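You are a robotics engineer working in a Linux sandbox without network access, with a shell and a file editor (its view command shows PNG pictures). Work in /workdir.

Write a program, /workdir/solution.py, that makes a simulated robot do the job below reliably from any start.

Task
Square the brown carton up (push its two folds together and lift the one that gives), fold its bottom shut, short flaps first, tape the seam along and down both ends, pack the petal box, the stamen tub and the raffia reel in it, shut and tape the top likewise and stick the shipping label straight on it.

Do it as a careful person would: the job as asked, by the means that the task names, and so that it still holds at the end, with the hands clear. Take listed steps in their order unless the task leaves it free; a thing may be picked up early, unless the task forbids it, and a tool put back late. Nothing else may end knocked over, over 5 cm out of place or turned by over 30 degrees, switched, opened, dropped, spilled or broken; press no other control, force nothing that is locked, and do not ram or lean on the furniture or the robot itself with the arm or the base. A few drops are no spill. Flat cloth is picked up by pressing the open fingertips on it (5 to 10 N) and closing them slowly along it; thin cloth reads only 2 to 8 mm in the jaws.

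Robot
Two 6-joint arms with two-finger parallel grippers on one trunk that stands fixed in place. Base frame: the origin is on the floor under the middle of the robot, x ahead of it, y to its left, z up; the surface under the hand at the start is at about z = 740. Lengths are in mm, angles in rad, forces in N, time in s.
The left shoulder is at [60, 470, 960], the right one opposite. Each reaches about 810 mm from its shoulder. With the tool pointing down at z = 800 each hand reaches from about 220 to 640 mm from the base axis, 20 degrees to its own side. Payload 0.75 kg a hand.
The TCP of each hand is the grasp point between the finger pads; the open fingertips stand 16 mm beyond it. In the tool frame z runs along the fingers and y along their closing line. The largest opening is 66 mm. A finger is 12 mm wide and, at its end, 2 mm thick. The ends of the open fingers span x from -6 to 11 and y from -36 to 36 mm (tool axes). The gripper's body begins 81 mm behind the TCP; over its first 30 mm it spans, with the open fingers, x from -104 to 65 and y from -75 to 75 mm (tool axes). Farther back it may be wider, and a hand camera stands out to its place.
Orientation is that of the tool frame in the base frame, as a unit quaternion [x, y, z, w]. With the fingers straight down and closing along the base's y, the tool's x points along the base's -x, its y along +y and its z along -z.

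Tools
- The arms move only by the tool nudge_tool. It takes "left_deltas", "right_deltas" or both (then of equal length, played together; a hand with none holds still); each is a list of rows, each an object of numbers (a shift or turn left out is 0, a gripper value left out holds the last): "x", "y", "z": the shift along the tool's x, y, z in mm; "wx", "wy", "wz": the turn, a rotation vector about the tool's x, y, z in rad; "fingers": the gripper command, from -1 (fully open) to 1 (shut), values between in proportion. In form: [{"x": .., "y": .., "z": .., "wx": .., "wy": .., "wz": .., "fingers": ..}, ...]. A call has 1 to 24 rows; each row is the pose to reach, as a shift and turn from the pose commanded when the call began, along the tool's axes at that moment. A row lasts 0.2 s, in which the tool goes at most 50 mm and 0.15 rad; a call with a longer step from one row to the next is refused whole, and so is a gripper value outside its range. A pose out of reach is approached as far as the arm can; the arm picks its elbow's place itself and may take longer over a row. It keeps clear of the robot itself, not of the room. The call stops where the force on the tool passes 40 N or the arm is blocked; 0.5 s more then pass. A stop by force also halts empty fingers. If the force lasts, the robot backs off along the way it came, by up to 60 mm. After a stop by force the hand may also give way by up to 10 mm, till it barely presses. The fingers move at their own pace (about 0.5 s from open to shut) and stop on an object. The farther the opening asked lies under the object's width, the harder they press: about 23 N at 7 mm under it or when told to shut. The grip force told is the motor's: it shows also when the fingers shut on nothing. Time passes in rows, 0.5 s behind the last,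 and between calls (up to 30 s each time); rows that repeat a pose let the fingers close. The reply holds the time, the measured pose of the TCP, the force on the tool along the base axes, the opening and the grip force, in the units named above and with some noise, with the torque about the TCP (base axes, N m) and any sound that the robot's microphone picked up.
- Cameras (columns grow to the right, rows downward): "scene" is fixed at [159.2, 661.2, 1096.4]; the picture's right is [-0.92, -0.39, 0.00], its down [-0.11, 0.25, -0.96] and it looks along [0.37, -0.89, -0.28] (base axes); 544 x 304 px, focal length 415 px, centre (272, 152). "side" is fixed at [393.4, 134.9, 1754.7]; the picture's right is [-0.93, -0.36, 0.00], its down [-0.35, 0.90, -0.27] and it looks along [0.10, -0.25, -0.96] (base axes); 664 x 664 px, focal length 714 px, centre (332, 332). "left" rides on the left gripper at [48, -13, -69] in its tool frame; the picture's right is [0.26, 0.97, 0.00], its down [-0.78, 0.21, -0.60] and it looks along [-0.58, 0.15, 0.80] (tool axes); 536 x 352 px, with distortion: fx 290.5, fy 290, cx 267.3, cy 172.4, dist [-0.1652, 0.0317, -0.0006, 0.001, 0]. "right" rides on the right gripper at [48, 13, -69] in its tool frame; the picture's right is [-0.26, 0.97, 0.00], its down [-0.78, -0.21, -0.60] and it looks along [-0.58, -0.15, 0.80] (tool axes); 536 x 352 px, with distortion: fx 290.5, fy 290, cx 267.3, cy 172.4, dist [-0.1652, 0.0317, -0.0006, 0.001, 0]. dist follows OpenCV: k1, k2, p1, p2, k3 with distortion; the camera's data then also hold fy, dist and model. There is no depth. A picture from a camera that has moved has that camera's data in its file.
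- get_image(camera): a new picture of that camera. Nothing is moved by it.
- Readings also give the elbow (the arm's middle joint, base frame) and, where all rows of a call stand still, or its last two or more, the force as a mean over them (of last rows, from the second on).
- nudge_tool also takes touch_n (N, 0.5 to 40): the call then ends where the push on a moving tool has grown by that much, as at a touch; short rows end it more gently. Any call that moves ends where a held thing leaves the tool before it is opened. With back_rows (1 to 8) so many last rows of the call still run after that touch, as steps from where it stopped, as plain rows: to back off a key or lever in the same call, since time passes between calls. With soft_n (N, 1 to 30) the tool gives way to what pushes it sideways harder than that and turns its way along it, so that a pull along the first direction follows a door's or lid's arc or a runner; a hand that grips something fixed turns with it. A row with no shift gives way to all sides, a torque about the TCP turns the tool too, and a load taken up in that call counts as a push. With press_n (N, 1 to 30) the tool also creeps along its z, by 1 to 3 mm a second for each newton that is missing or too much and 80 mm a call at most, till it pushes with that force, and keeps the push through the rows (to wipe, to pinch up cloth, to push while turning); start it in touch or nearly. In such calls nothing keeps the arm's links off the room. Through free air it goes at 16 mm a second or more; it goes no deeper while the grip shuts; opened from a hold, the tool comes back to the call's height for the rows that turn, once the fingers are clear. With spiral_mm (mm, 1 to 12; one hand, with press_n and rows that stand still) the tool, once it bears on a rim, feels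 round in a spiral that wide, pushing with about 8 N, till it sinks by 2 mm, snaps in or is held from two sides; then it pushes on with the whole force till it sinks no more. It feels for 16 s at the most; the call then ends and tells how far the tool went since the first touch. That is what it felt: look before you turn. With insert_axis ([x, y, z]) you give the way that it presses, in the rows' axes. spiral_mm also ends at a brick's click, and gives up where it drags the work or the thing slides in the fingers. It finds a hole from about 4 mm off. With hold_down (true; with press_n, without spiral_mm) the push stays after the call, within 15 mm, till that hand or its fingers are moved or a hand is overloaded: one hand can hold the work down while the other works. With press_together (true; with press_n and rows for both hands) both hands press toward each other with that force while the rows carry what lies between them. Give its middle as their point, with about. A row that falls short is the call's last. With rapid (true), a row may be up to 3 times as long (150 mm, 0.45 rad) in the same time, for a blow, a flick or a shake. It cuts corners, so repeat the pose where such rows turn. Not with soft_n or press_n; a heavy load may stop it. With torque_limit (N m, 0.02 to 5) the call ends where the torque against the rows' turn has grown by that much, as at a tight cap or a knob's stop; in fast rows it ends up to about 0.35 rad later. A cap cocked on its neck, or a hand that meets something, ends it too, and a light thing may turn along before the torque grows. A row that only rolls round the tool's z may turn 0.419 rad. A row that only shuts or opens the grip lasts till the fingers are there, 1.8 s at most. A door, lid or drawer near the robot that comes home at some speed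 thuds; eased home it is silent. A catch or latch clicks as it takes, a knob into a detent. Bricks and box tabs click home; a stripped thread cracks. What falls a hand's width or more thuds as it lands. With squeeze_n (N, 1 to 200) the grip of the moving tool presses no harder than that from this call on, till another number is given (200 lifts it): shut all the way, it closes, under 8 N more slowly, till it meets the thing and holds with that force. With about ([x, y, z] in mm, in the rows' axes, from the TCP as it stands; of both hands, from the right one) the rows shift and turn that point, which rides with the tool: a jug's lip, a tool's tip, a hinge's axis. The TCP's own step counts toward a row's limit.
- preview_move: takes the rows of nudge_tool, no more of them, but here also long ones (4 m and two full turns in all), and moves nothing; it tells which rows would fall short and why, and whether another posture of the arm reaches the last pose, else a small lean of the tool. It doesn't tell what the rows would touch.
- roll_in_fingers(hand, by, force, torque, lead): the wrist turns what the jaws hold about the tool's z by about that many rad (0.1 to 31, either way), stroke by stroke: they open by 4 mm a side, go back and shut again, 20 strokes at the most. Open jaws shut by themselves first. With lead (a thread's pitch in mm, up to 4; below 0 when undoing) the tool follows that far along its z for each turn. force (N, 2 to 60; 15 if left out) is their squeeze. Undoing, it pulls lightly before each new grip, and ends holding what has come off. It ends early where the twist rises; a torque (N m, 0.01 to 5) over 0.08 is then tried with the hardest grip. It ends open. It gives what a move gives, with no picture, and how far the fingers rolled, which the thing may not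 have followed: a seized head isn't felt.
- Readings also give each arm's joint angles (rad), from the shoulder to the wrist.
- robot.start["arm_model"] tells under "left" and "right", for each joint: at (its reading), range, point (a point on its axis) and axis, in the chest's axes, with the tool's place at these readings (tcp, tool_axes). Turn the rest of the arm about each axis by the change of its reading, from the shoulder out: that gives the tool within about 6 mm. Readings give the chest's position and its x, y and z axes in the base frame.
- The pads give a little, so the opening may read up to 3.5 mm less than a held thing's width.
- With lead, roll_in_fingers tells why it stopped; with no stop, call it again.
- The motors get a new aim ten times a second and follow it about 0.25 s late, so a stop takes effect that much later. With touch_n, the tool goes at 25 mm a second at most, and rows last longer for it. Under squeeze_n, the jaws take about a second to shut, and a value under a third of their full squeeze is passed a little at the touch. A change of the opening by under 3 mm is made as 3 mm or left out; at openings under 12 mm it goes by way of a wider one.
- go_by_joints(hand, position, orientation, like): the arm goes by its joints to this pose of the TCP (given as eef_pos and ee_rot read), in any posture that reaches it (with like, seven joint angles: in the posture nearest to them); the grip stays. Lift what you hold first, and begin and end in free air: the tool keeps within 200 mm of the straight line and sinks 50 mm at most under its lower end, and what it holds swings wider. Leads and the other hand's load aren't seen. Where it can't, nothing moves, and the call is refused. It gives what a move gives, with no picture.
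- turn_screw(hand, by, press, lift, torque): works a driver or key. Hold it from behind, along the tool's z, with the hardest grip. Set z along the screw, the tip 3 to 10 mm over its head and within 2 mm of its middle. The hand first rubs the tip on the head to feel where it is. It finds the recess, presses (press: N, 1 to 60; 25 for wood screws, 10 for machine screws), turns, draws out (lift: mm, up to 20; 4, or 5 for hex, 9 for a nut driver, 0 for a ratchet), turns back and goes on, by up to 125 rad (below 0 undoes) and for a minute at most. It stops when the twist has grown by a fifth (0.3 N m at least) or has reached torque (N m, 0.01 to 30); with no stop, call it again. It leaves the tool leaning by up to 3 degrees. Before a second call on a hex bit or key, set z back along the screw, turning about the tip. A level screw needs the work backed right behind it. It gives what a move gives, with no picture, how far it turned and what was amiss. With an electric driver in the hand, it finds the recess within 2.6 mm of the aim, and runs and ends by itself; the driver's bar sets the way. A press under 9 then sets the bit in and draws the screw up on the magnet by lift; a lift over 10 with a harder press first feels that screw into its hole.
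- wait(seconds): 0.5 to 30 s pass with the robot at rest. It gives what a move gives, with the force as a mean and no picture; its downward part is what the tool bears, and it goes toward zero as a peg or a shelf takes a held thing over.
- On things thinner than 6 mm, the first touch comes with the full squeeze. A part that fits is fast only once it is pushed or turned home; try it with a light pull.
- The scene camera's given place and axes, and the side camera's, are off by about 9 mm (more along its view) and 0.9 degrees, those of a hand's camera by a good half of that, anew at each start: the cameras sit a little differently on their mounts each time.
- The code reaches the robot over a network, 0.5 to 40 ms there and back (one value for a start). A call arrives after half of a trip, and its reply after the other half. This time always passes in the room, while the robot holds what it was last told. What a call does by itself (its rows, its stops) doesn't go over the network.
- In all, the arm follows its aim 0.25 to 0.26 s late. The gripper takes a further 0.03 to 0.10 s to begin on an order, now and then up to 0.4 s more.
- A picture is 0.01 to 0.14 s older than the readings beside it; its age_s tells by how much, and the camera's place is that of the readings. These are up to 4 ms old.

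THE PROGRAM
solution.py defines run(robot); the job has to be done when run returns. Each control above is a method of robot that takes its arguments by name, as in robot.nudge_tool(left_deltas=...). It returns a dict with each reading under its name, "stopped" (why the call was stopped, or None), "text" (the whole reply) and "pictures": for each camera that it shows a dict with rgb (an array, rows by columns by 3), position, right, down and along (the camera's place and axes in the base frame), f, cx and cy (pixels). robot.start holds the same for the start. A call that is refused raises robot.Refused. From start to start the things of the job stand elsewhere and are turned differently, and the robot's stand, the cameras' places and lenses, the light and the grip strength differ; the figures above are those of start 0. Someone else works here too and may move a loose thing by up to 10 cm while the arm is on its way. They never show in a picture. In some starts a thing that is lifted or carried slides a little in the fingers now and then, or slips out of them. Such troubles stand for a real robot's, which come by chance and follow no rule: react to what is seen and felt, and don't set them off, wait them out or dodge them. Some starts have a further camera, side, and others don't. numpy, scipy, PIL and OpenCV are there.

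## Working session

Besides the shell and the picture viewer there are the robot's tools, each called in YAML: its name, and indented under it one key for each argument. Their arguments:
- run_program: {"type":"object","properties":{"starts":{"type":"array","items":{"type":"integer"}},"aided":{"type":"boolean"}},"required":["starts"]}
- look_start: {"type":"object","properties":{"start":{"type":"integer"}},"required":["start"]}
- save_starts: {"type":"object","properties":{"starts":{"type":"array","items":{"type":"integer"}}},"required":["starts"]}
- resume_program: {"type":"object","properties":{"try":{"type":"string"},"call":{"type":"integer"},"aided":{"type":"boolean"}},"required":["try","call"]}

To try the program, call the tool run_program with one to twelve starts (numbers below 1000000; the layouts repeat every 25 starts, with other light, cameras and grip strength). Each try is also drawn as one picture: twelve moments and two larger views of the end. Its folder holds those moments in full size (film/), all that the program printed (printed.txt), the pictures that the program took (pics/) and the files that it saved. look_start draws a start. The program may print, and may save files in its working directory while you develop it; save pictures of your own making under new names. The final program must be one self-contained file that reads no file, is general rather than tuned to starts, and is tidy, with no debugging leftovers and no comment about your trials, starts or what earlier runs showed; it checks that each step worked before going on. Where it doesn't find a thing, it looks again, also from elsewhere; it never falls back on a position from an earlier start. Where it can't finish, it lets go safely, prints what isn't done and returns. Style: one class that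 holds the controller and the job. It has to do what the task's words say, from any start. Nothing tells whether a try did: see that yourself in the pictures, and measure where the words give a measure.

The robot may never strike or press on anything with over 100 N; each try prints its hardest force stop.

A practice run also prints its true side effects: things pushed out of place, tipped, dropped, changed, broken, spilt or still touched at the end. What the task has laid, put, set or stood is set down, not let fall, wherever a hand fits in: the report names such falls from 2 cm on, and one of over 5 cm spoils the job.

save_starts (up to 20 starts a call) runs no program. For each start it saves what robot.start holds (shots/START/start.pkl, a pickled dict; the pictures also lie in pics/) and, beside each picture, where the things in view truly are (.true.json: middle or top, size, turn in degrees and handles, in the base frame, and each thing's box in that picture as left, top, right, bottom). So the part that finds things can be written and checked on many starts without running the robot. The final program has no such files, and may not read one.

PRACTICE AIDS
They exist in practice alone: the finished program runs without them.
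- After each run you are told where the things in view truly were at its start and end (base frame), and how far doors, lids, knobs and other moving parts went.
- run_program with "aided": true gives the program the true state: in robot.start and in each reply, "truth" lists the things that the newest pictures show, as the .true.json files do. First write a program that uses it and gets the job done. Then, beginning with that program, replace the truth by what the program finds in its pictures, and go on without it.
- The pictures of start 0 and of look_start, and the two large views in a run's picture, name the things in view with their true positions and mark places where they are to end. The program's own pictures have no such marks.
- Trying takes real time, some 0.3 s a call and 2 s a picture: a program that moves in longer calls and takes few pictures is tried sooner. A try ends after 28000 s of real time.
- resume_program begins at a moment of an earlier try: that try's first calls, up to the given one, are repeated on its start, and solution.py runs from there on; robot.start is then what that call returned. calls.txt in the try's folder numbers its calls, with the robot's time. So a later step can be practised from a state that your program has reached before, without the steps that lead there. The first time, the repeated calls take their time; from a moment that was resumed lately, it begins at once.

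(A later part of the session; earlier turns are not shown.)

```bash
cd /workdir; wc -l dev/job/*.py dev/wrap.py dev/all.py; cat dev/all.py; cat dev/job/j_job.py; cat dev/wrap.py; cat dev/b.sh dev/s.sh
```

```text
  273 dev/job/a_geom.py
  426 dev/job/b_core.py
  201 dev/job/c_goods.py
   66 dev/job/c_square.py
  102 dev/job/d_stand.py
  181 dev/job/e_close.py
  167 dev/job/f_tape.py
   37 dev/job/g_flip.py
   62 dev/job/h_pack.py
   71 dev/job/i_label.py
   12 dev/job/j_job.py
   83 dev/wrap.py
    2 dev/all.py
 1683 total
def main(robot):
    whole(Dev(robot))

    # ------------------------------------------------------------ the job

    def steps(self):
        return [('find the things', [self.calibrate, self.survey, self.clear_goods]),
                ('square the carton up', [self.square, self.find_tube]),
                ('fold its bottom shut', [self.stand_up, self.prepare_bottom, self.fold_shut]),
                ('tape its bottom', [self.tape]),
                ('pack the goods', [self.turn_over, self.pack]),
                ('fold its top shut', [self.prepare_top, self.fold_shut]),
                ('tape its top', [self.tape]),
                ('stick the label on', [self.label])]


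# ======================================================== dev wrapper (not in the final program)
import pickle, builtins, traceback, os, time
np.set_printoptions(precision=1, suppress=True, linewidth=170)
def log(*a):
    with open('out.txt','a') as f: builtins.print(*a,file=f)
def I(v): return ','.join(str(int(round(x))) for x in np.ravel(v))
class Dev(CartonPacker):
    verbose=False
    def __init__(s,robot):
        s.n=0; s.truth={}; s.has=list(robot.start['pictures']); s.note(robot.start); CartonPacker.__init__(s,robot)
    def note(s,r):
        for t in r.get('truth',[]): s.truth[t['name']]=t; t['n']=s.n
    def save(s):
        d={k:v for k,v in s.__dict__.items() if k not in('robot','reading')}; d['reading']={k:v for k,v in s.reading.items() if k!='pictures'}
        pickle.dump(d,open(f'state{s.n}.pkl','wb'))
    def call(s,name,**kw):
        r=CartonPacker.call(s,name,**kw); s.n+=1; s.note(r)
        extra=[l for l in r['text'].split('\n') if l and not l.startswith(('left_','right_','chest','time_s','stops so far','taken')) and 'allow a turn' not in l]
        if extra: log('  TEXT',s.n,[l[:150] for l in extra])
        return r
    def show(s,hands=HANDS,more=''):
        o=f'[{s.n}]'
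        for h in hands:
            p,R=s.pose(h); o+=f" {h[0]} p={I(p)} e={I(p-s.aim[h][0])} F={I(s.force(h))}"+(f" w={s.opening(h):.1f}" if s.reading[h+'_gripper_force']>1 and s.opening(h)>0.5 else '')
        log(o,more)
    def move(s,left=None,right=None,**kw):
        try: CartonPacker.move(s,left,right,**kw)
        except RuntimeError: s.show(); raise
        s.save()
        if s.verbose: s.show([h for h,w in zip(HANDS,(left,right)) if w is not None])
    def travel(s,*a,**k):
        CartonPacker.travel(s,*a,**k); s.save()
    def view(s,hand):
        v=CartonPacker.view(s,hand); v['n']=s.n; s.save()
        pickle.dump(dict(reading=s.reading,error=s.error,tone=s.table_tone,truth=s.truth),open(f'view{s.n}.pkl','wb'))
        return v
    def look(s,cam,name=None):
        pic=s.call('get_image',camera=cam)['pictures'][cam]; s.save()
        if name: cv2.imwrite(f'{name}.png',pic['rgb'][:,:,::-1])
    def angles(s):
        T={k[13:]:t for k,t in s.truth.items() if k.startswith('brown carton') and t.get('n',0)>=s.n-2}
        g=lambda n:(f"{T[n]['now']:.0f}" if n in T else '?')
        w=[T[k]['now'] if k!='back wall' else 180-T[k]['now'] for k in('left wall','right wall','back wall') if k in T]
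        t=T.get('')
        return ' '.join(['w',I(w[:1]),'B',*[g(k+' bottom flap') for k in ('front','back','left','right')],'T',*[g(k+' top flap') for k in ('front','back','left','right')],f"({I(t['centre'])} {t['yaw']:.0f} {t['tilt']})" if t else ''])
def resume(robot,run,n):
    import glob
    d=Dev.__new__(Dev); d.__dict__.update(pickle.load(open(glob.glob(f'/workdir/runs/{run}*/state{n}.pkl')[0],'rb'))); d.robot=robot
    return d
def run(robot):
    try: main(robot)
    except Exception as e: log('TRACE',repr(e),*[f'\n   {f.name}: {f.line[:110]}' for f in traceback.extract_tb(e.__traceback__)[1:] if f.name not in('move','rows','stations','call','travel')][-4:])
def _probe(s,name=None,cam='side'):
    s.look(cam if cam in s.has else 'scene',name or f'p{s.n}'); s.show(HANDS,s.angles())
Dev.probe=_probe; Dev.has=('scene','side')
def true_gun(s):
    t=s.truth['red tape gun']; return vec(*(vec(*t['centre'][:2])+rz(t['yaw'])[:2,:2]@(44,14.7)-s.offset),t['yaw'])
def _gun(s):
    t=s.truth['red tape gun']; p,R=s.pose('right'); o=np.r_[s.offset,0]
    h=(vec(*t['handles'][0])-o-p)@R@GUN_IN_HAND; v=(vec(*t['centre'])-t['handles'][0])@R@GUN_IN_HAND
    tw=heading(v)-np.degrees(np.arctan2(18,94)); pv=np.degrees(np.arctan2(-v[2],v[0])); rol=h+ry(pv)@rz(tw)@vec(236,-31,0)
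    w=(p+R@GUN_IN_HAND@rol-vec(*s.box[:2],s.rim))@rz(s.box[2])
    return f"t={s.reading['time_s']:.0f} gun h={I(h-vec(-46,-5.4,2))} tw={tw:.0f} pv={pv:.0f} roller={I(w)}"+('' if t.get('n',0)>=s.n-1 else ' STALE')
def _gprobe(s,cam='side'):
    s.look(cam if cam in s.has else 'scene',f'p{s.n}'); s.show(HANDS,_gun(s)+' '+s.angles().split('T')[1])
Dev.gprobe=_gprobe; Dev.offset=vec(-2.2,-2.8)

def brief(s):
    """truth of what is in the newest pictures, against what the program believes"""
    o=s.angles()
    for n in list(GOODS)+['shipping label','red tape gun']:
        t=s.truth.get(n)
        if t and t.get('n',0)>=s.n-2: o+=f" | {n.split()[-1]} {I(t['centre'])} {t['yaw']:.0f}"+(f" tilt {t['tilt']}" if t['tilt'] else '')
    return o
def whole(d,first=0,last=99,quiet=True):
    if quiet: Dev.probe=Dev.gprobe=lambda s,*a,**k:None
    for k,step in enumerate(f for _,fs in d.steps() for f in fs):
        if first<=k<=last:
            try: step()
            finally:
                n=d.n; d.save(); d.look('side' if 'side' in d.has else 'scene',f'p{n}'); log(f"== {k} {step.__name__} [{n}] t={d.reading['time_s']:.0f}",brief(d))
#!/bin/bash
cd /workdir; cat dev/job/[a-y]_*.py dev/wrap.py "$@" > solution.py
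#!/bin/bash
# short log of the last run
cd /workdir; r=$(ls -td runs/* | head -1); echo $r; sed 's/^\(\[[0-9]*\]\) l p=.*r p=\(.*gun\)/\1 r p=\2/; s/\(roller=[-0-9,]*\) .*(/\1 (/' $r/out.txt | cut -c1-220
```

```bash
cd /workdir; cat dev/job/b_core.py
```

```text
# ---------------------------------------------------------------- the controller and the job

# Joint offsets, shoulder shift, camera shift and camera turn: how far each may be off.
ERROR_SPREAD = np.r_[vec(25, 10, 10, 60, 50, 50) * 1e-3, [10.0] * 3, [5.0] * 3, [0.009] * 3]
# Camera places and spins that show those errors best.
SURVEY = {'right': [(420, -210, 1060, 10), (210, -160, 1060, 20), (230, -210, 1100, -80), (500, -500, 1050, -110),
                    (270, -420, 1040, -100), (260, -480, 1020, 90), (350, -30, 1050, -170), (530, -160, 1060, 180)],
          'left': [(220, -20, 1030, -30), (350, -70, 1060, 170), (500, 180, 1030, -110), (220, 60, 1020, 20),
                   (210, 60, 1090, 50), (470, 30, 1050, 60), (540, 140, 1080, 150), (250, 190, 1270, 120)]}
PARK = {'left': vec(300, 330, 1110), 'right': vec(300, -540, 1110)}
USUAL = vec(0, 0, 1, 0, 1, 0)
SEAM, TURNED = -20.0, 65.0
LONG_FLAP, SHORT_FLAP = {'right': 4, 'left': 6}, {1: 5, -1: 7}
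# In the frame of the lying tape gun: from the table under its roll, x toward the roller.
GUN_GRIP, ROLLER, ROLLER_RADIUS, GUN_WEIGHT = vec(-92, -27.3, 27), vec(98, -61, 31), 11.5, 4.5
GUN = np.array([drum(0, 0, 53, 7, 54), block((-198, -37, 16), (-62, -17.5, 46)),
                block((-1, -59, 7), (1, 59, 54)) @ rz(29).T + (65, -17, 0), drum(*ROLLER[:2], ROLLER_RADIUS, 7, 54)])
GUN_IN_HAND = frame([-cos(55), 0, -sin(55)], [-sin(55), 0, cos(55)])
# Each thing's colour, its solids, and the upright prism round it: half length, half width, rounding and height.
THINGS = {'raffia reel': ('card', np.array([drum(0, 0, 24, 0, 3), drum(0, 0, 19, 3, 48), drum(0, 0, 24, 48, 51)]), (0, 0, 24, 51)),
          'stamen tub': ('white', np.array([drum(0, 0, 26.5, 0, 58)]), (0, 0, 26.5, 58)),
          'petal box': ('pink', np.array([block((-60, -26, 0), (60, 26, 40))]), (60, 26, 0, 40)),
          'label': ('white', np.array([block((-57, -38, 74.5), (57, 38, 75.5))]), (57, 38, 0, 75)),
          'tape gun': ('gun', GUN, (0, 0, 53, 54))}
GOODS = ('raffia reel', 'stamen tub', 'petal box')
# Where each of the goods goes: along the seam, across it, and the right hand's azimuth and tilts.
SLOTS = {'raffia reel': (75, 33, 48, (33,)), 'stamen tub': (74, -33, -42, (34,)), 'petal box': (-22, 0, 0, (8, 16, 0))}
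GRIP_HEIGHT = {'raffia reel': 39.0, 'stamen tub': 41.0, 'petal box': 28.0}
LABEL_PLACE = vec(-15, 42, CARD / 2)
LEFT_TILTS = (15, 30, 0, 45, -20)
SCANS = {'left': [(-60, 170), (-60, 370), (80, 370), (80, 190)], 'right': [(0, -330), (0, -480), (110, -400)]}
HAND_BALLS = np.array([(x, side * y, z, radius) for side in (-1, 1) for x, y, z, radius in (
    (2, 35, 10, 7), (0, 38, -10, 9), (-2, 43, -35, 14), (-4, 48, -60, 19), (-2, 56, -92, 24), (-2, 20, -92, 24), (47, 13, -80, 25))]
    + [(-45, 0, -103, 26), (-82, 0, -103, 28), (0, 0, -130, 34), (0, 0, -170, 34), (0, 0, -205, 34)], float)
BOX_VIEWS = {'left': [vec(-150, 190, 360), vec(10, 320, 270)], 'right': [vec(-140, -130, 370), vec(30, -300, 280)]}


class CartonPacker:
    """Holds the arms' controller, the vision and the steps of the job."""

    def __init__(self, robot):
        self.robot = robot
        self.reading = dict(robot.start)
        self.error = {hand: np.zeros(15) for hand in HANDS}
        self.slack = {hand: np.zeros(6) for hand in HANDS}
        self.push = {hand: np.zeros(3) for hand in HANDS}
        self.grip = {hand: OPEN for hand in HANDS}
        self.table_tone = {hand: vec(-0.07, 0.0) for hand in HANDS}
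        self.joints, self.aim, self.command, self.pinch, self.things = {}, {}, {}, {}, {}
        self.loose, self.box, self.gun_home, self.clear_height = list(GOODS), None, None, 1030.0
        self.anchor(*HANDS)

    # ------------------------------------------------------------ moving

    def call(self, name, **arguments):
        reply = getattr(self.robot, name)(**arguments)
        self.reading.update(reply)
        return reply

    def read_joints(self, hand):
        return np.delete(np.asarray(self.reading[hand + '_joint angles'], float), 2)

    def place_of(self, hand, q):
        p, R = forward(hand, q)
        return p + self.error[hand][6:9], R

    def pose(self, hand):
        """Where the tool truly is."""
        return self.place_of(hand, self.read_joints(hand) + self.error[hand][:6])

    def force(self, hand):
        return np.asarray(self.reading[hand + '_wrist_force'], float)

    def opening(self, hand):
        return self.reading[hand + '_gripper_width']

    def heard(self, sound):
        return any(line.startswith('heard') and sound in line for line in self.reading['text'].splitlines())

    def solve(self, hand, p, R, near=None, margin=0.01):
        """The true joint angles for a pose; None if it is out of reach."""
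        q = inverse(hand, p - self.error[hand][6:9], R, self.joints[hand] if near is None else near)
        if q is not None:
            read = q - self.error[hand][:6]
            if (read > LOWEST + margin).all() and (read < HIGHEST - margin).all():
                return q
        return None

    def ease(self, hand, poses, near):
        """How far (rad) a way through poses keeps from the joints' limits, a straight wrist and the robot's own body."""
        least, q = np.inf, near
        for (p0, R0, *_), (p1, R1, *_) in zip(poses, poses[1:] or poses):
            for share in np.linspace(0, 1, 6):
                p, R = p0 + share * (p1 - p0), R0 @ rotmat(share * rotvec(R0.T @ R1))
                before, q = q, self.solve(hand, p, R, q)
                if q is None or (least < np.inf and np.abs(q - before).max() > 1.5):
                    return -1.0
                wrist = p - HAND_LENGTH * R[:, 2]
                least = min(least, (q - LOWEST).min(), (HIGHEST - q).min(), abs(q[4]), q[2] - 0.35,
                            max(wrist[0] - 50, abs(wrist[1]) - 100) / 150)
        return least

    def easiest(self, hand, ways, enough=0.4):
        """The first of several ways that the arm follows with ease, else the best, and the posture to begin it in."""
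        best = (0.0, None, None)
        for way in ways:
            for near in (USUAL, USUAL * vec(1, 1, 1, 1, -1, 1) + vec(0, 0, 0, 1, 0, -1), USUAL * vec(1, 1, 1, 1, -1, 1) - vec(0, 0, 0, 1, 0, -1)):
                ease = min(self.ease(hand, way, near), enough)
                if ease > best[0]:
                    best = ease, way, self.solve(hand, *way[0][:2], near)
                if ease == enough:
                    return best[1:]
        if best[1] is None:
            raise RuntimeError(f'a place is out of the {hand} arm\'s reach')
        return best[1:]

    def order(self, hand, q, slack):
        """The joint command under which the arm comes to rest at the true angles q."""
        asked = q - self.error[hand][:6] + FRICTION_BAND * slack - droop(hand, q, self.push[hand])
        return np.clip(asked, LOWEST + 0.003, HIGHEST - 0.003)

    def anchor(self, *hands):
        """Takes the measured pose of a hand in free air as its aim, which clears any drift."""
        for hand in hands:
            self.joints[hand] = self.read_joints(hand) + self.error[hand][:6]
            self.aim[hand] = self.pose(hand)
            self.command[hand] = forward(hand, self.order(hand, self.joints[hand], self.slack[hand]))

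    def travel(self, hand, p, R, near=USUAL):
        """Goes through free air by the joints."""
        q = self.solve(hand, p, R, near)
        if q is None:
            raise RuntimeError(f'a place is out of the {hand} arm\'s reach')
        slack = np.clip((q - self.joints[hand]) / 0.004, -1, 1)
        asked = self.order(hand, q, slack)
        place, axes = forward(hand, asked)
        reply = self.call('go_by_joints', hand=hand, position=place.tolist(), like=np.insert(asked, 2, 0).tolist(),
                          orientation=Rotation.from_matrix(axes).as_quat().tolist())
        self.joints[hand], self.aim[hand], self.command[hand], self.slack[hand] = q, (p, R), (place, axes), slack
        self.check_stop(reply, hand)

    def park(self, *hands):
        for hand in hands:
            self.travel(hand, PARK[hand], DOWN)

    def stations(self, hand, state, goal, count):
        """The states of one arm, row by row, on its way to a waypoint: joint angles, or (place, axes, grip)."""
        (p0, R0), q0 = state['aim'], state['joints']
        for k in range(1, count + 1):
            if isinstance(goal, np.ndarray):
                q, grip = q0 + (goal - q0) * k / count, state['grip']
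                aim = self.place_of(hand, q)
            else:
                p, R, grip = goal
                aim = p0 + (p - p0) * k / count, R0 @ rotmat(rotvec(R0.T @ R) * k / count)
                q = self.solve(hand, *aim, state['joints'])
                if q is None:
                    raise RuntimeError(f'a place is out of the {hand} arm\'s reach')
            slack = np.clip(state['slack'] + (q - state['joints']) / 0.004, -1, 1)
            state = dict(aim=aim, joints=q, slack=slack, grip=grip, command=forward(hand, self.order(hand, q, slack)))
            yield state

    def rows(self, ways, step, turn):
        """Cuts the hands' waypoints, which they pass together, into rows that the robot accepts."""
        rows = [{hand: {key: getattr(self, key)[hand] for key in ('aim', 'joints', 'slack', 'grip', 'command')} for hand in ways}]
        for index in range(max(map(len, ways.values()))):
            goals, count = {}, 1.0
            for hand, way in ways.items():
                state, goal = rows[-1][hand], way[index] if index < len(way) else ()
                if isinstance(goal, np.ndarray):
                    count = max(count, np.abs(goal - state['joints']).max() / 0.08 * 35 / step)
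                else:
                    kept = (*state['aim'], state['grip'])
                    goal = [old if new is None else new for new, old in zip((*goal, None, None, None), kept)]
                    count = max(count, np.linalg.norm(goal[0] - kept[0]) / step,
                                np.degrees(np.linalg.norm(rotvec(kept[1].T @ goal[1]))) / turn)
                goals[hand] = goal
            count = int(np.ceil(count - 1e-9))
            for states in zip(*[self.stations(hand, rows[-1][hand], goals[hand], count) for hand in ways]):
                last, jumps = rows[-1], {}
                for hand, state in zip(ways, states):
                    (p0, R0), (p1, R1) = last[hand]['command'], state['command']
                    jumps[hand] = p0, R0, p1 - p0, rotvec(R0.T @ R1)
                parts = 1 + int(max(max(np.linalg.norm(d) / 49, np.linalg.norm(w) / 0.148) for _, _, d, w in jumps.values()))
                rows += [{hand: {**state, 'command': (p + d * k / parts, R @ rotmat(w * k / parts))}
                          for (hand, (p, R, d, w)), state in zip(jumps.items(), states)} for k in range(1, parts + 1)]
        return rows[1:]

    def move(self, left=None, right=None, step=35.0, turn=7.0, **options):
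        """Moves one or both hands through waypoints."""
        ways = {hand: way if isinstance(way, list) else [way] for hand, way in zip(HANDS, (left, right)) if way is not None}
        rows = self.rows(ways, step, turn)
        for first in range(0, len(rows), 24):
            part, deltas = rows[first:first + 24], {}
            for hand in ways:
                p0, R0 = self.command[hand]
                deltas[hand + '_deltas'] = [
                    dict(zip(('x', 'y', 'z', 'wx', 'wy', 'wz', 'fingers'), map(float, (
                        *(row[hand]['command'][0] - p0) @ R0, *rotvec(R0.T @ row[hand]['command'][1]), row[hand]['grip']))))
                    for row in part]
            reply = self.call('nudge_tool', **deltas, **options)
            for hand in ways:
                for key, value in part[-1][hand].items():
                    getattr(self, key)[hand] = value
            self.check_stop(reply, *ways)

    def check_stop(self, reply, *hands):
        if reply['stopped'] or 'out of reach' in reply['text']:
            for hand in hands:
                self.slack[hand], self.push[hand] = np.zeros(6), np.zeros(3)
            self.anchor(*hands)
            raise RuntimeError('an arm was stopped on its way')

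    def both(self, way, **options):
        self.move(**{hand: [poses[hand] for poses in way] for hand in HANDS}, **options)

    def set_grip(self, hand, grip):
        if grip != self.grip[hand]:
            self.move(**{hand: [(None, None, grip)] * 3})

    def settle(self, within, **goals):
        """Moves through free air and makes up for what the soft joints fall short by."""
        self.move(**goals, step=10)
        for _ in range(4):
            self.anchor(*goals)
            if all(np.linalg.norm(self.aim[hand][0] - goal[0]) < within for hand, goal in goals.items()):
                return
            self.move(**goals, step=10)

    def back_off(self, hand, distance, grip=None, rise=0.0):
        """Lets go and draws the hand back along its fingers, then up."""
        self.push[hand] = np.zeros(3)
        p, R = self.aim[hand]
        p = p - distance * R[:, 2]
        self.move(**{hand: [(None, None, grip)] * (0 if grip is None else 3) + [(p, R), (p + rise * UP, R)]}, step=20)
        self.anchor(hand)

    # ------------------------------------------------------------ seeing

    def view(self, hand):
        """A picture of a hand's camera, freed of distortion, as brightness and two colour ratios."""
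        picture = self.call('get_image', camera=hand)['pictures'][hand]
        lens = np.array([[picture['f'], 0, picture['cx']], [0, picture['fy'], picture['cy']], [0, 0, 1]])
        ideal = np.array([[FOCAL, 0, CENTRE[0]], [0, FOCAL, CENTRE[1]], [0, 0, 1]])
        grid = cv2.initUndistortRectifyMap(lens, np.asarray(picture['dist']), None, ideal, CANVAS, cv2.CV_32FC1)
        rgb = cv2.remap(cv2.GaussianBlur(picture['rgb'].astype(np.float32), (0, 0), 0.7), *grid, cv2.INTER_LINEAR)
        free = np.ones(CANVAS[::-1], np.float32)
        for wedge in FINGERS:
            cv2.fillPoly(free, [np.array(wedge, np.int32)], 0)
        free = free[:, ::int(-MIRROR[hand])] * (cv2.remap(np.ones(picture['rgb'].shape[:2], np.float32), *grid, cv2.INTER_LINEAR) > 0.99)
        light, logs = rgb.mean(2), np.log(rgb + 4)
        q = self.read_joints(hand)
        p, R = forward(hand, q)
        axes = np.column_stack([picture['right'], picture['down'], picture['along']])
        return dict(hand=hand, joints=q, mount=((picture['position'] - p) @ R, R.T @ axes), light=light,
                    tone=logs[..., ::2] - logs[..., 1:2], free=free)

    def camera(self, view, error=None):
        """The true place and axes of the camera that took a view."""
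        error = self.error[view['hand']] if error is None else error
        p, R = forward(view['hand'], view['joints'] + error[:6])
        return p + error[6:9] + R @ (view['mount'][0] + error[9:12]), R @ view['mount'][1] @ rotmat(error[12:15])

    def aim_camera(self, hand, place, target, spin):
        """The tool pose that has the camera at a place with the target in the gap between the fingers."""
        R = frame(target - place, [-sin(spin), cos(spin), 0]) @ rx(-10) @ CAMERA_AXES[hand].T
        return place - R @ CAMERA_PLACE[hand], R

    def look_from(self, hand, place, target):
        """Takes a view from a place, with the hand spun as little as its reach allows."""
        for spin in sorted(range(-90, 91, 15), key=abs):
            pose = self.aim_camera(hand, place, target, heading(place - SHOULDER[hand]) + spin)
            if self.solve(hand, *pose, USUAL, 0.1) is not None:
                break
        self.set_grip(hand, OPEN)
        self.travel(hand, *pose)
        self.call('wait', seconds=0.5)
        return self.view(hand)

    def learn_table_tone(self, views):
        """Takes the table's colour as the reference for a camera, which cancels its colour cast."""
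        hand, tones = views[0]['hand'], []
        pixels = np.mgrid[:CANVAS[0]:4, :CANVAS[1]:4].T
        for view in views:
            x, y, _ = np.moveaxis(unproject(self.camera(view), pixels, TABLE), -1, 0)
            tone, light = view['tone'][::4, ::4], view['light'][::4, ::4]
            tones.append(tone[(view['free'][::4, ::4] > 0) & (light > 45) & (light < 140) & (x > 380) & (x < 680)
                              & (y > -650) & (y < 400) & (np.abs(tone - (-0.07, 0)).max(2) < 0.18)])
        self.table_tone[hand] = np.median(np.concatenate(tones), 0)

    def shows(self, view, colour):
        """Per pixel, from 0 to 1, how much it has the colour of a thing."""
        red, blue = np.moveaxis(view['tone'] - self.table_tone[view['hand']], -1, 0)
        card = np.clip(np.minimum((red - blue) / 0.66, -blue / 0.3), 0, 1)
        if colour in ('card', 'gun'):
            return (card if colour == 'card' else np.clip(red - blue - 0.35, 0, 1)).astype(np.float32)
        table = (np.hypot(red, blue) < 0.05) & (view['light'] > 35) & (view['light'] < 160) & (view['free'] > 0)
        bright = view['light'] / (np.median(view['light'][table]) if table.any() else 90) - 1.2
        pale, pink = np.clip(np.minimum(bright, 2 - 2.5 * card), 0, 1), np.clip(np.minimum(red + blue - 0.07, red - 0.07) / 0.12, 0, 1)
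        return (np.maximum(pink, 0.75 * pale) if colour == 'pink' else pale * (1 - pink)).astype(np.float32)

    def clear(self, view, colour):
        """The pixels that are free of the fingers and light enough to tell a colour by."""
        return view['free'] * (view['light'] > (8 if colour == 'gun' else 30))

    def fit(self, views, colour, scene, guess, spread, reaches):
        """Fits the outline of a model to the views; `scene(x)` gives its solids and the cameras.

        Returns the parameters, their uncertainty, and how many outline points lie on an edge and how many don't.
        """
        guess, spread, size = np.asarray(guess, float), np.asarray(spread, float), len(guess)
        maps, x = [(self.shows(view, colour), self.clear(view, colour)) for view in views], np.zeros(size)
        for reach in reaches:
            solids, cameras = scene(guess + x * spread)
            sights, misses, in_view = [], [], 0
            for camera, (inside, clear) in zip(cameras, maps):
                marks = outline(camera, solids)
                if len(marks):
                    pixels = locate(camera, solids, marks)
                    offsets = find_edges(inside, clear, pixels, marks[:, 3:], reach)
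                    in_view += np.sum(sample(clear, (pixels + 4 * marks[:, 3:])[:, None]) > 0.99)
                    marks = marks[np.isfinite(offsets)]
                    misses += list(offsets[np.isfinite(offsets)])
                sights.append(marks)

            def across(at):
                solids, cameras = scene(guess + at * spread)
                return np.concatenate([(locate(camera, solids, marks) * marks[:, 3:]).sum(1) for camera, marks in zip(cameras, sights)])

            here, misses, change = across(x), np.array(misses), np.zeros(size)
            slope = np.column_stack([(across(x + 0.01 * e) - here) / 0.01 for e in np.eye(size)])
            for scale in (0.6, 0.4, 0.3, 0.2, 0.2):
                weight = 0.5 / (1 + ((misses - slope @ change) / max(scale * reach, 0.8)) ** 2) ** 2 / max(reach / 6, 1)
                normal = slope.T * weight @ slope + np.eye(size)
                change = np.linalg.solve(normal, slope.T * weight @ misses - x)
            x = x + change
        hits = int(np.sum(np.abs(misses - slope @ change) < 2.5))
        return guess + x * spread, np.sqrt(np.diag(np.linalg.inv(normal))) * spread, hits, max(in_view - hits, 0)

    def measure(self, views, colour, model, guess, spread):
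        """Slides and turns a model till it covers the colour best, then fits its outline; None if it doesn't match."""
        cameras = [self.camera(view) for view in views]
        evidence = [((2 * self.shows(view, colour) - 1) * self.clear(view, colour))[::4, ::4] for view in views]

        def cover(x):
            solids = model(x)
            return sum(seen[silhouette(camera, solids)].sum() for seen, camera in zip(evidence, cameras))

        x, strides = np.asarray(guess, float), np.diag(spread)[:3]
        for scale in (1.5, 0.7, 0.3):
            for _ in range(8):
                x, before = max([x, *(x + scale * strides), *(x - scale * strides)], key=cover), x
                if x is before:
                    break
        x, doubt, hits, misses = self.fit(views, colour, lambda at: (model(at), cameras), x, spread, (25, 18, 12, 8, 5, 4))
        log('  seen', colour, x, doubt, hits, misses)
        return x if hits > 0.6 * misses and hits > 15 else None

    def plan_view(self, views, colour, height):
        """The views laid onto a level plane: a grid of places, and the colour's share there (nan where unseen)."""
        grid = np.stack([*np.meshgrid(np.arange(150, 800, CELL), np.arange(-800, 600, CELL), indexing='ij')], -1)
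        points = np.concatenate([grid, np.full_like(grid[..., :1], height)], -1)
        total, count = 0, 0
        for view in views:
            pixels = project(self.camera(view), points)
            seen = sample(self.clear(view, colour), pixels) > 0.99
            total, count = total + seen * sample(self.shows(view, colour), pixels), count + seen
        return grid, np.where(count > 0, total / np.maximum(count, 1), np.nan)

    def spot(self, views, colour, solids, height, yaws, where):
        """The place and turn, among those `where` allows, at which a shape has its colour with none round it, and how well."""
        grid, share = self.plan_view(views, colour, TABLE + height)
        evidence, best = np.nan_to_num(2 * share - 1).astype(np.float32), (-np.inf,)
        reach = int(np.hypot(solids[..., 0], solids[..., 1]).max() / CELL) + 8
        for yaw in yaws:
            inside = np.zeros((2 * reach + 1,) * 2, np.uint8)
            for corners in np.round(16 * ((solids @ rz(yaw).T)[..., 1::-1] / CELL + reach)).astype(np.int32):
                cv2.fillConvexPoly(inside, cv2.convexHull(corners), 1, shift=4)
            ring = cv2.dilate(inside, cv2.getStructuringElement(cv2.MORPH_ELLIPSE, (11, 11))) - inside
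            score = cv2.filter2D(evidence, -1, (inside / inside.sum() - ring / ring.sum()).astype(np.float32) / 2, borderType=cv2.BORDER_CONSTANT)
            score[~where(*np.moveaxis(grid, -1, 0))] = -np.inf
            if score.max() > best[0]:
                best = score.max(), np.r_[grid.reshape(-1, 2)[score.argmax()], yaw]
        return best[::-1]

    def spot_flat_carton(self, views):
        half = vec(HINGE[0] + FLAP, (LENGTH + WIDTH) / 2, 0)
        (x, y, yaw), _ = self.spot(views, 'card', block(-half, half)[None], 10, range(-45, 46, 5), lambda x, y: x > 330)
        return vec(x, y, yaw) + rz(yaw)[:, 1] * WIDTH / 2

    def calibrate(self):
        """Finds the flat carton and, from many views of it, each arm's joint offsets and camera mount."""
        self.park('left')
        views = []
        for place in (vec(250, -150, 1200), vec(250, -350, 1200)):
            self.travel('right', *self.aim_camera('right', place, vec(480, place[1], TABLE), 0))
            views.append(self.view('right'))
        self.learn_table_tone(views)
        rough = self.spot_flat_carton(views)
        middle, _ = lying_pose(*rough, 2)
        for hand, stations in SURVEY.items():
            for *place, spin in stations:
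                pose = self.aim_camera(hand, vec(*place), middle, spin)
                if self.solve(hand, *pose, USUAL, 0.05) is not None:
                    self.travel(hand, *pose)
                    self.call('wait', seconds=0.5)
                    views.append(self.view(hand))
            self.park(hand)
            self.learn_table_tone([view for view in views if view['hand'] == hand])
        self.learn_errors(views, rough)

    def learn_errors(self, views, rough):
        def scene(x):
            errors = dict(zip(HANDS, (x[:15], x[15:30])))
            return lying_solids((*x[30:], 2)), [self.camera(view, errors[view['hand']]) for view in views]

        x, doubt, hits, misses = self.fit(views, 'card', scene, np.r_[np.zeros(30), rough], np.r_[ERROR_SPREAD, ERROR_SPREAD, 50, 50, 10],
                                          (50, 50, 35, 25, 16, 10, 6, 4, 3, 3))
        self.error = dict(zip(HANDS, (x[:15], x[15:30])))
        self.anchor(*HANDS)
        self.lying = np.r_[x[30:], 2.0]
        log('calibrated', self.lying, hits, misses)
        if hits < misses:
            raise RuntimeError('the flat carton is not to be found')
```

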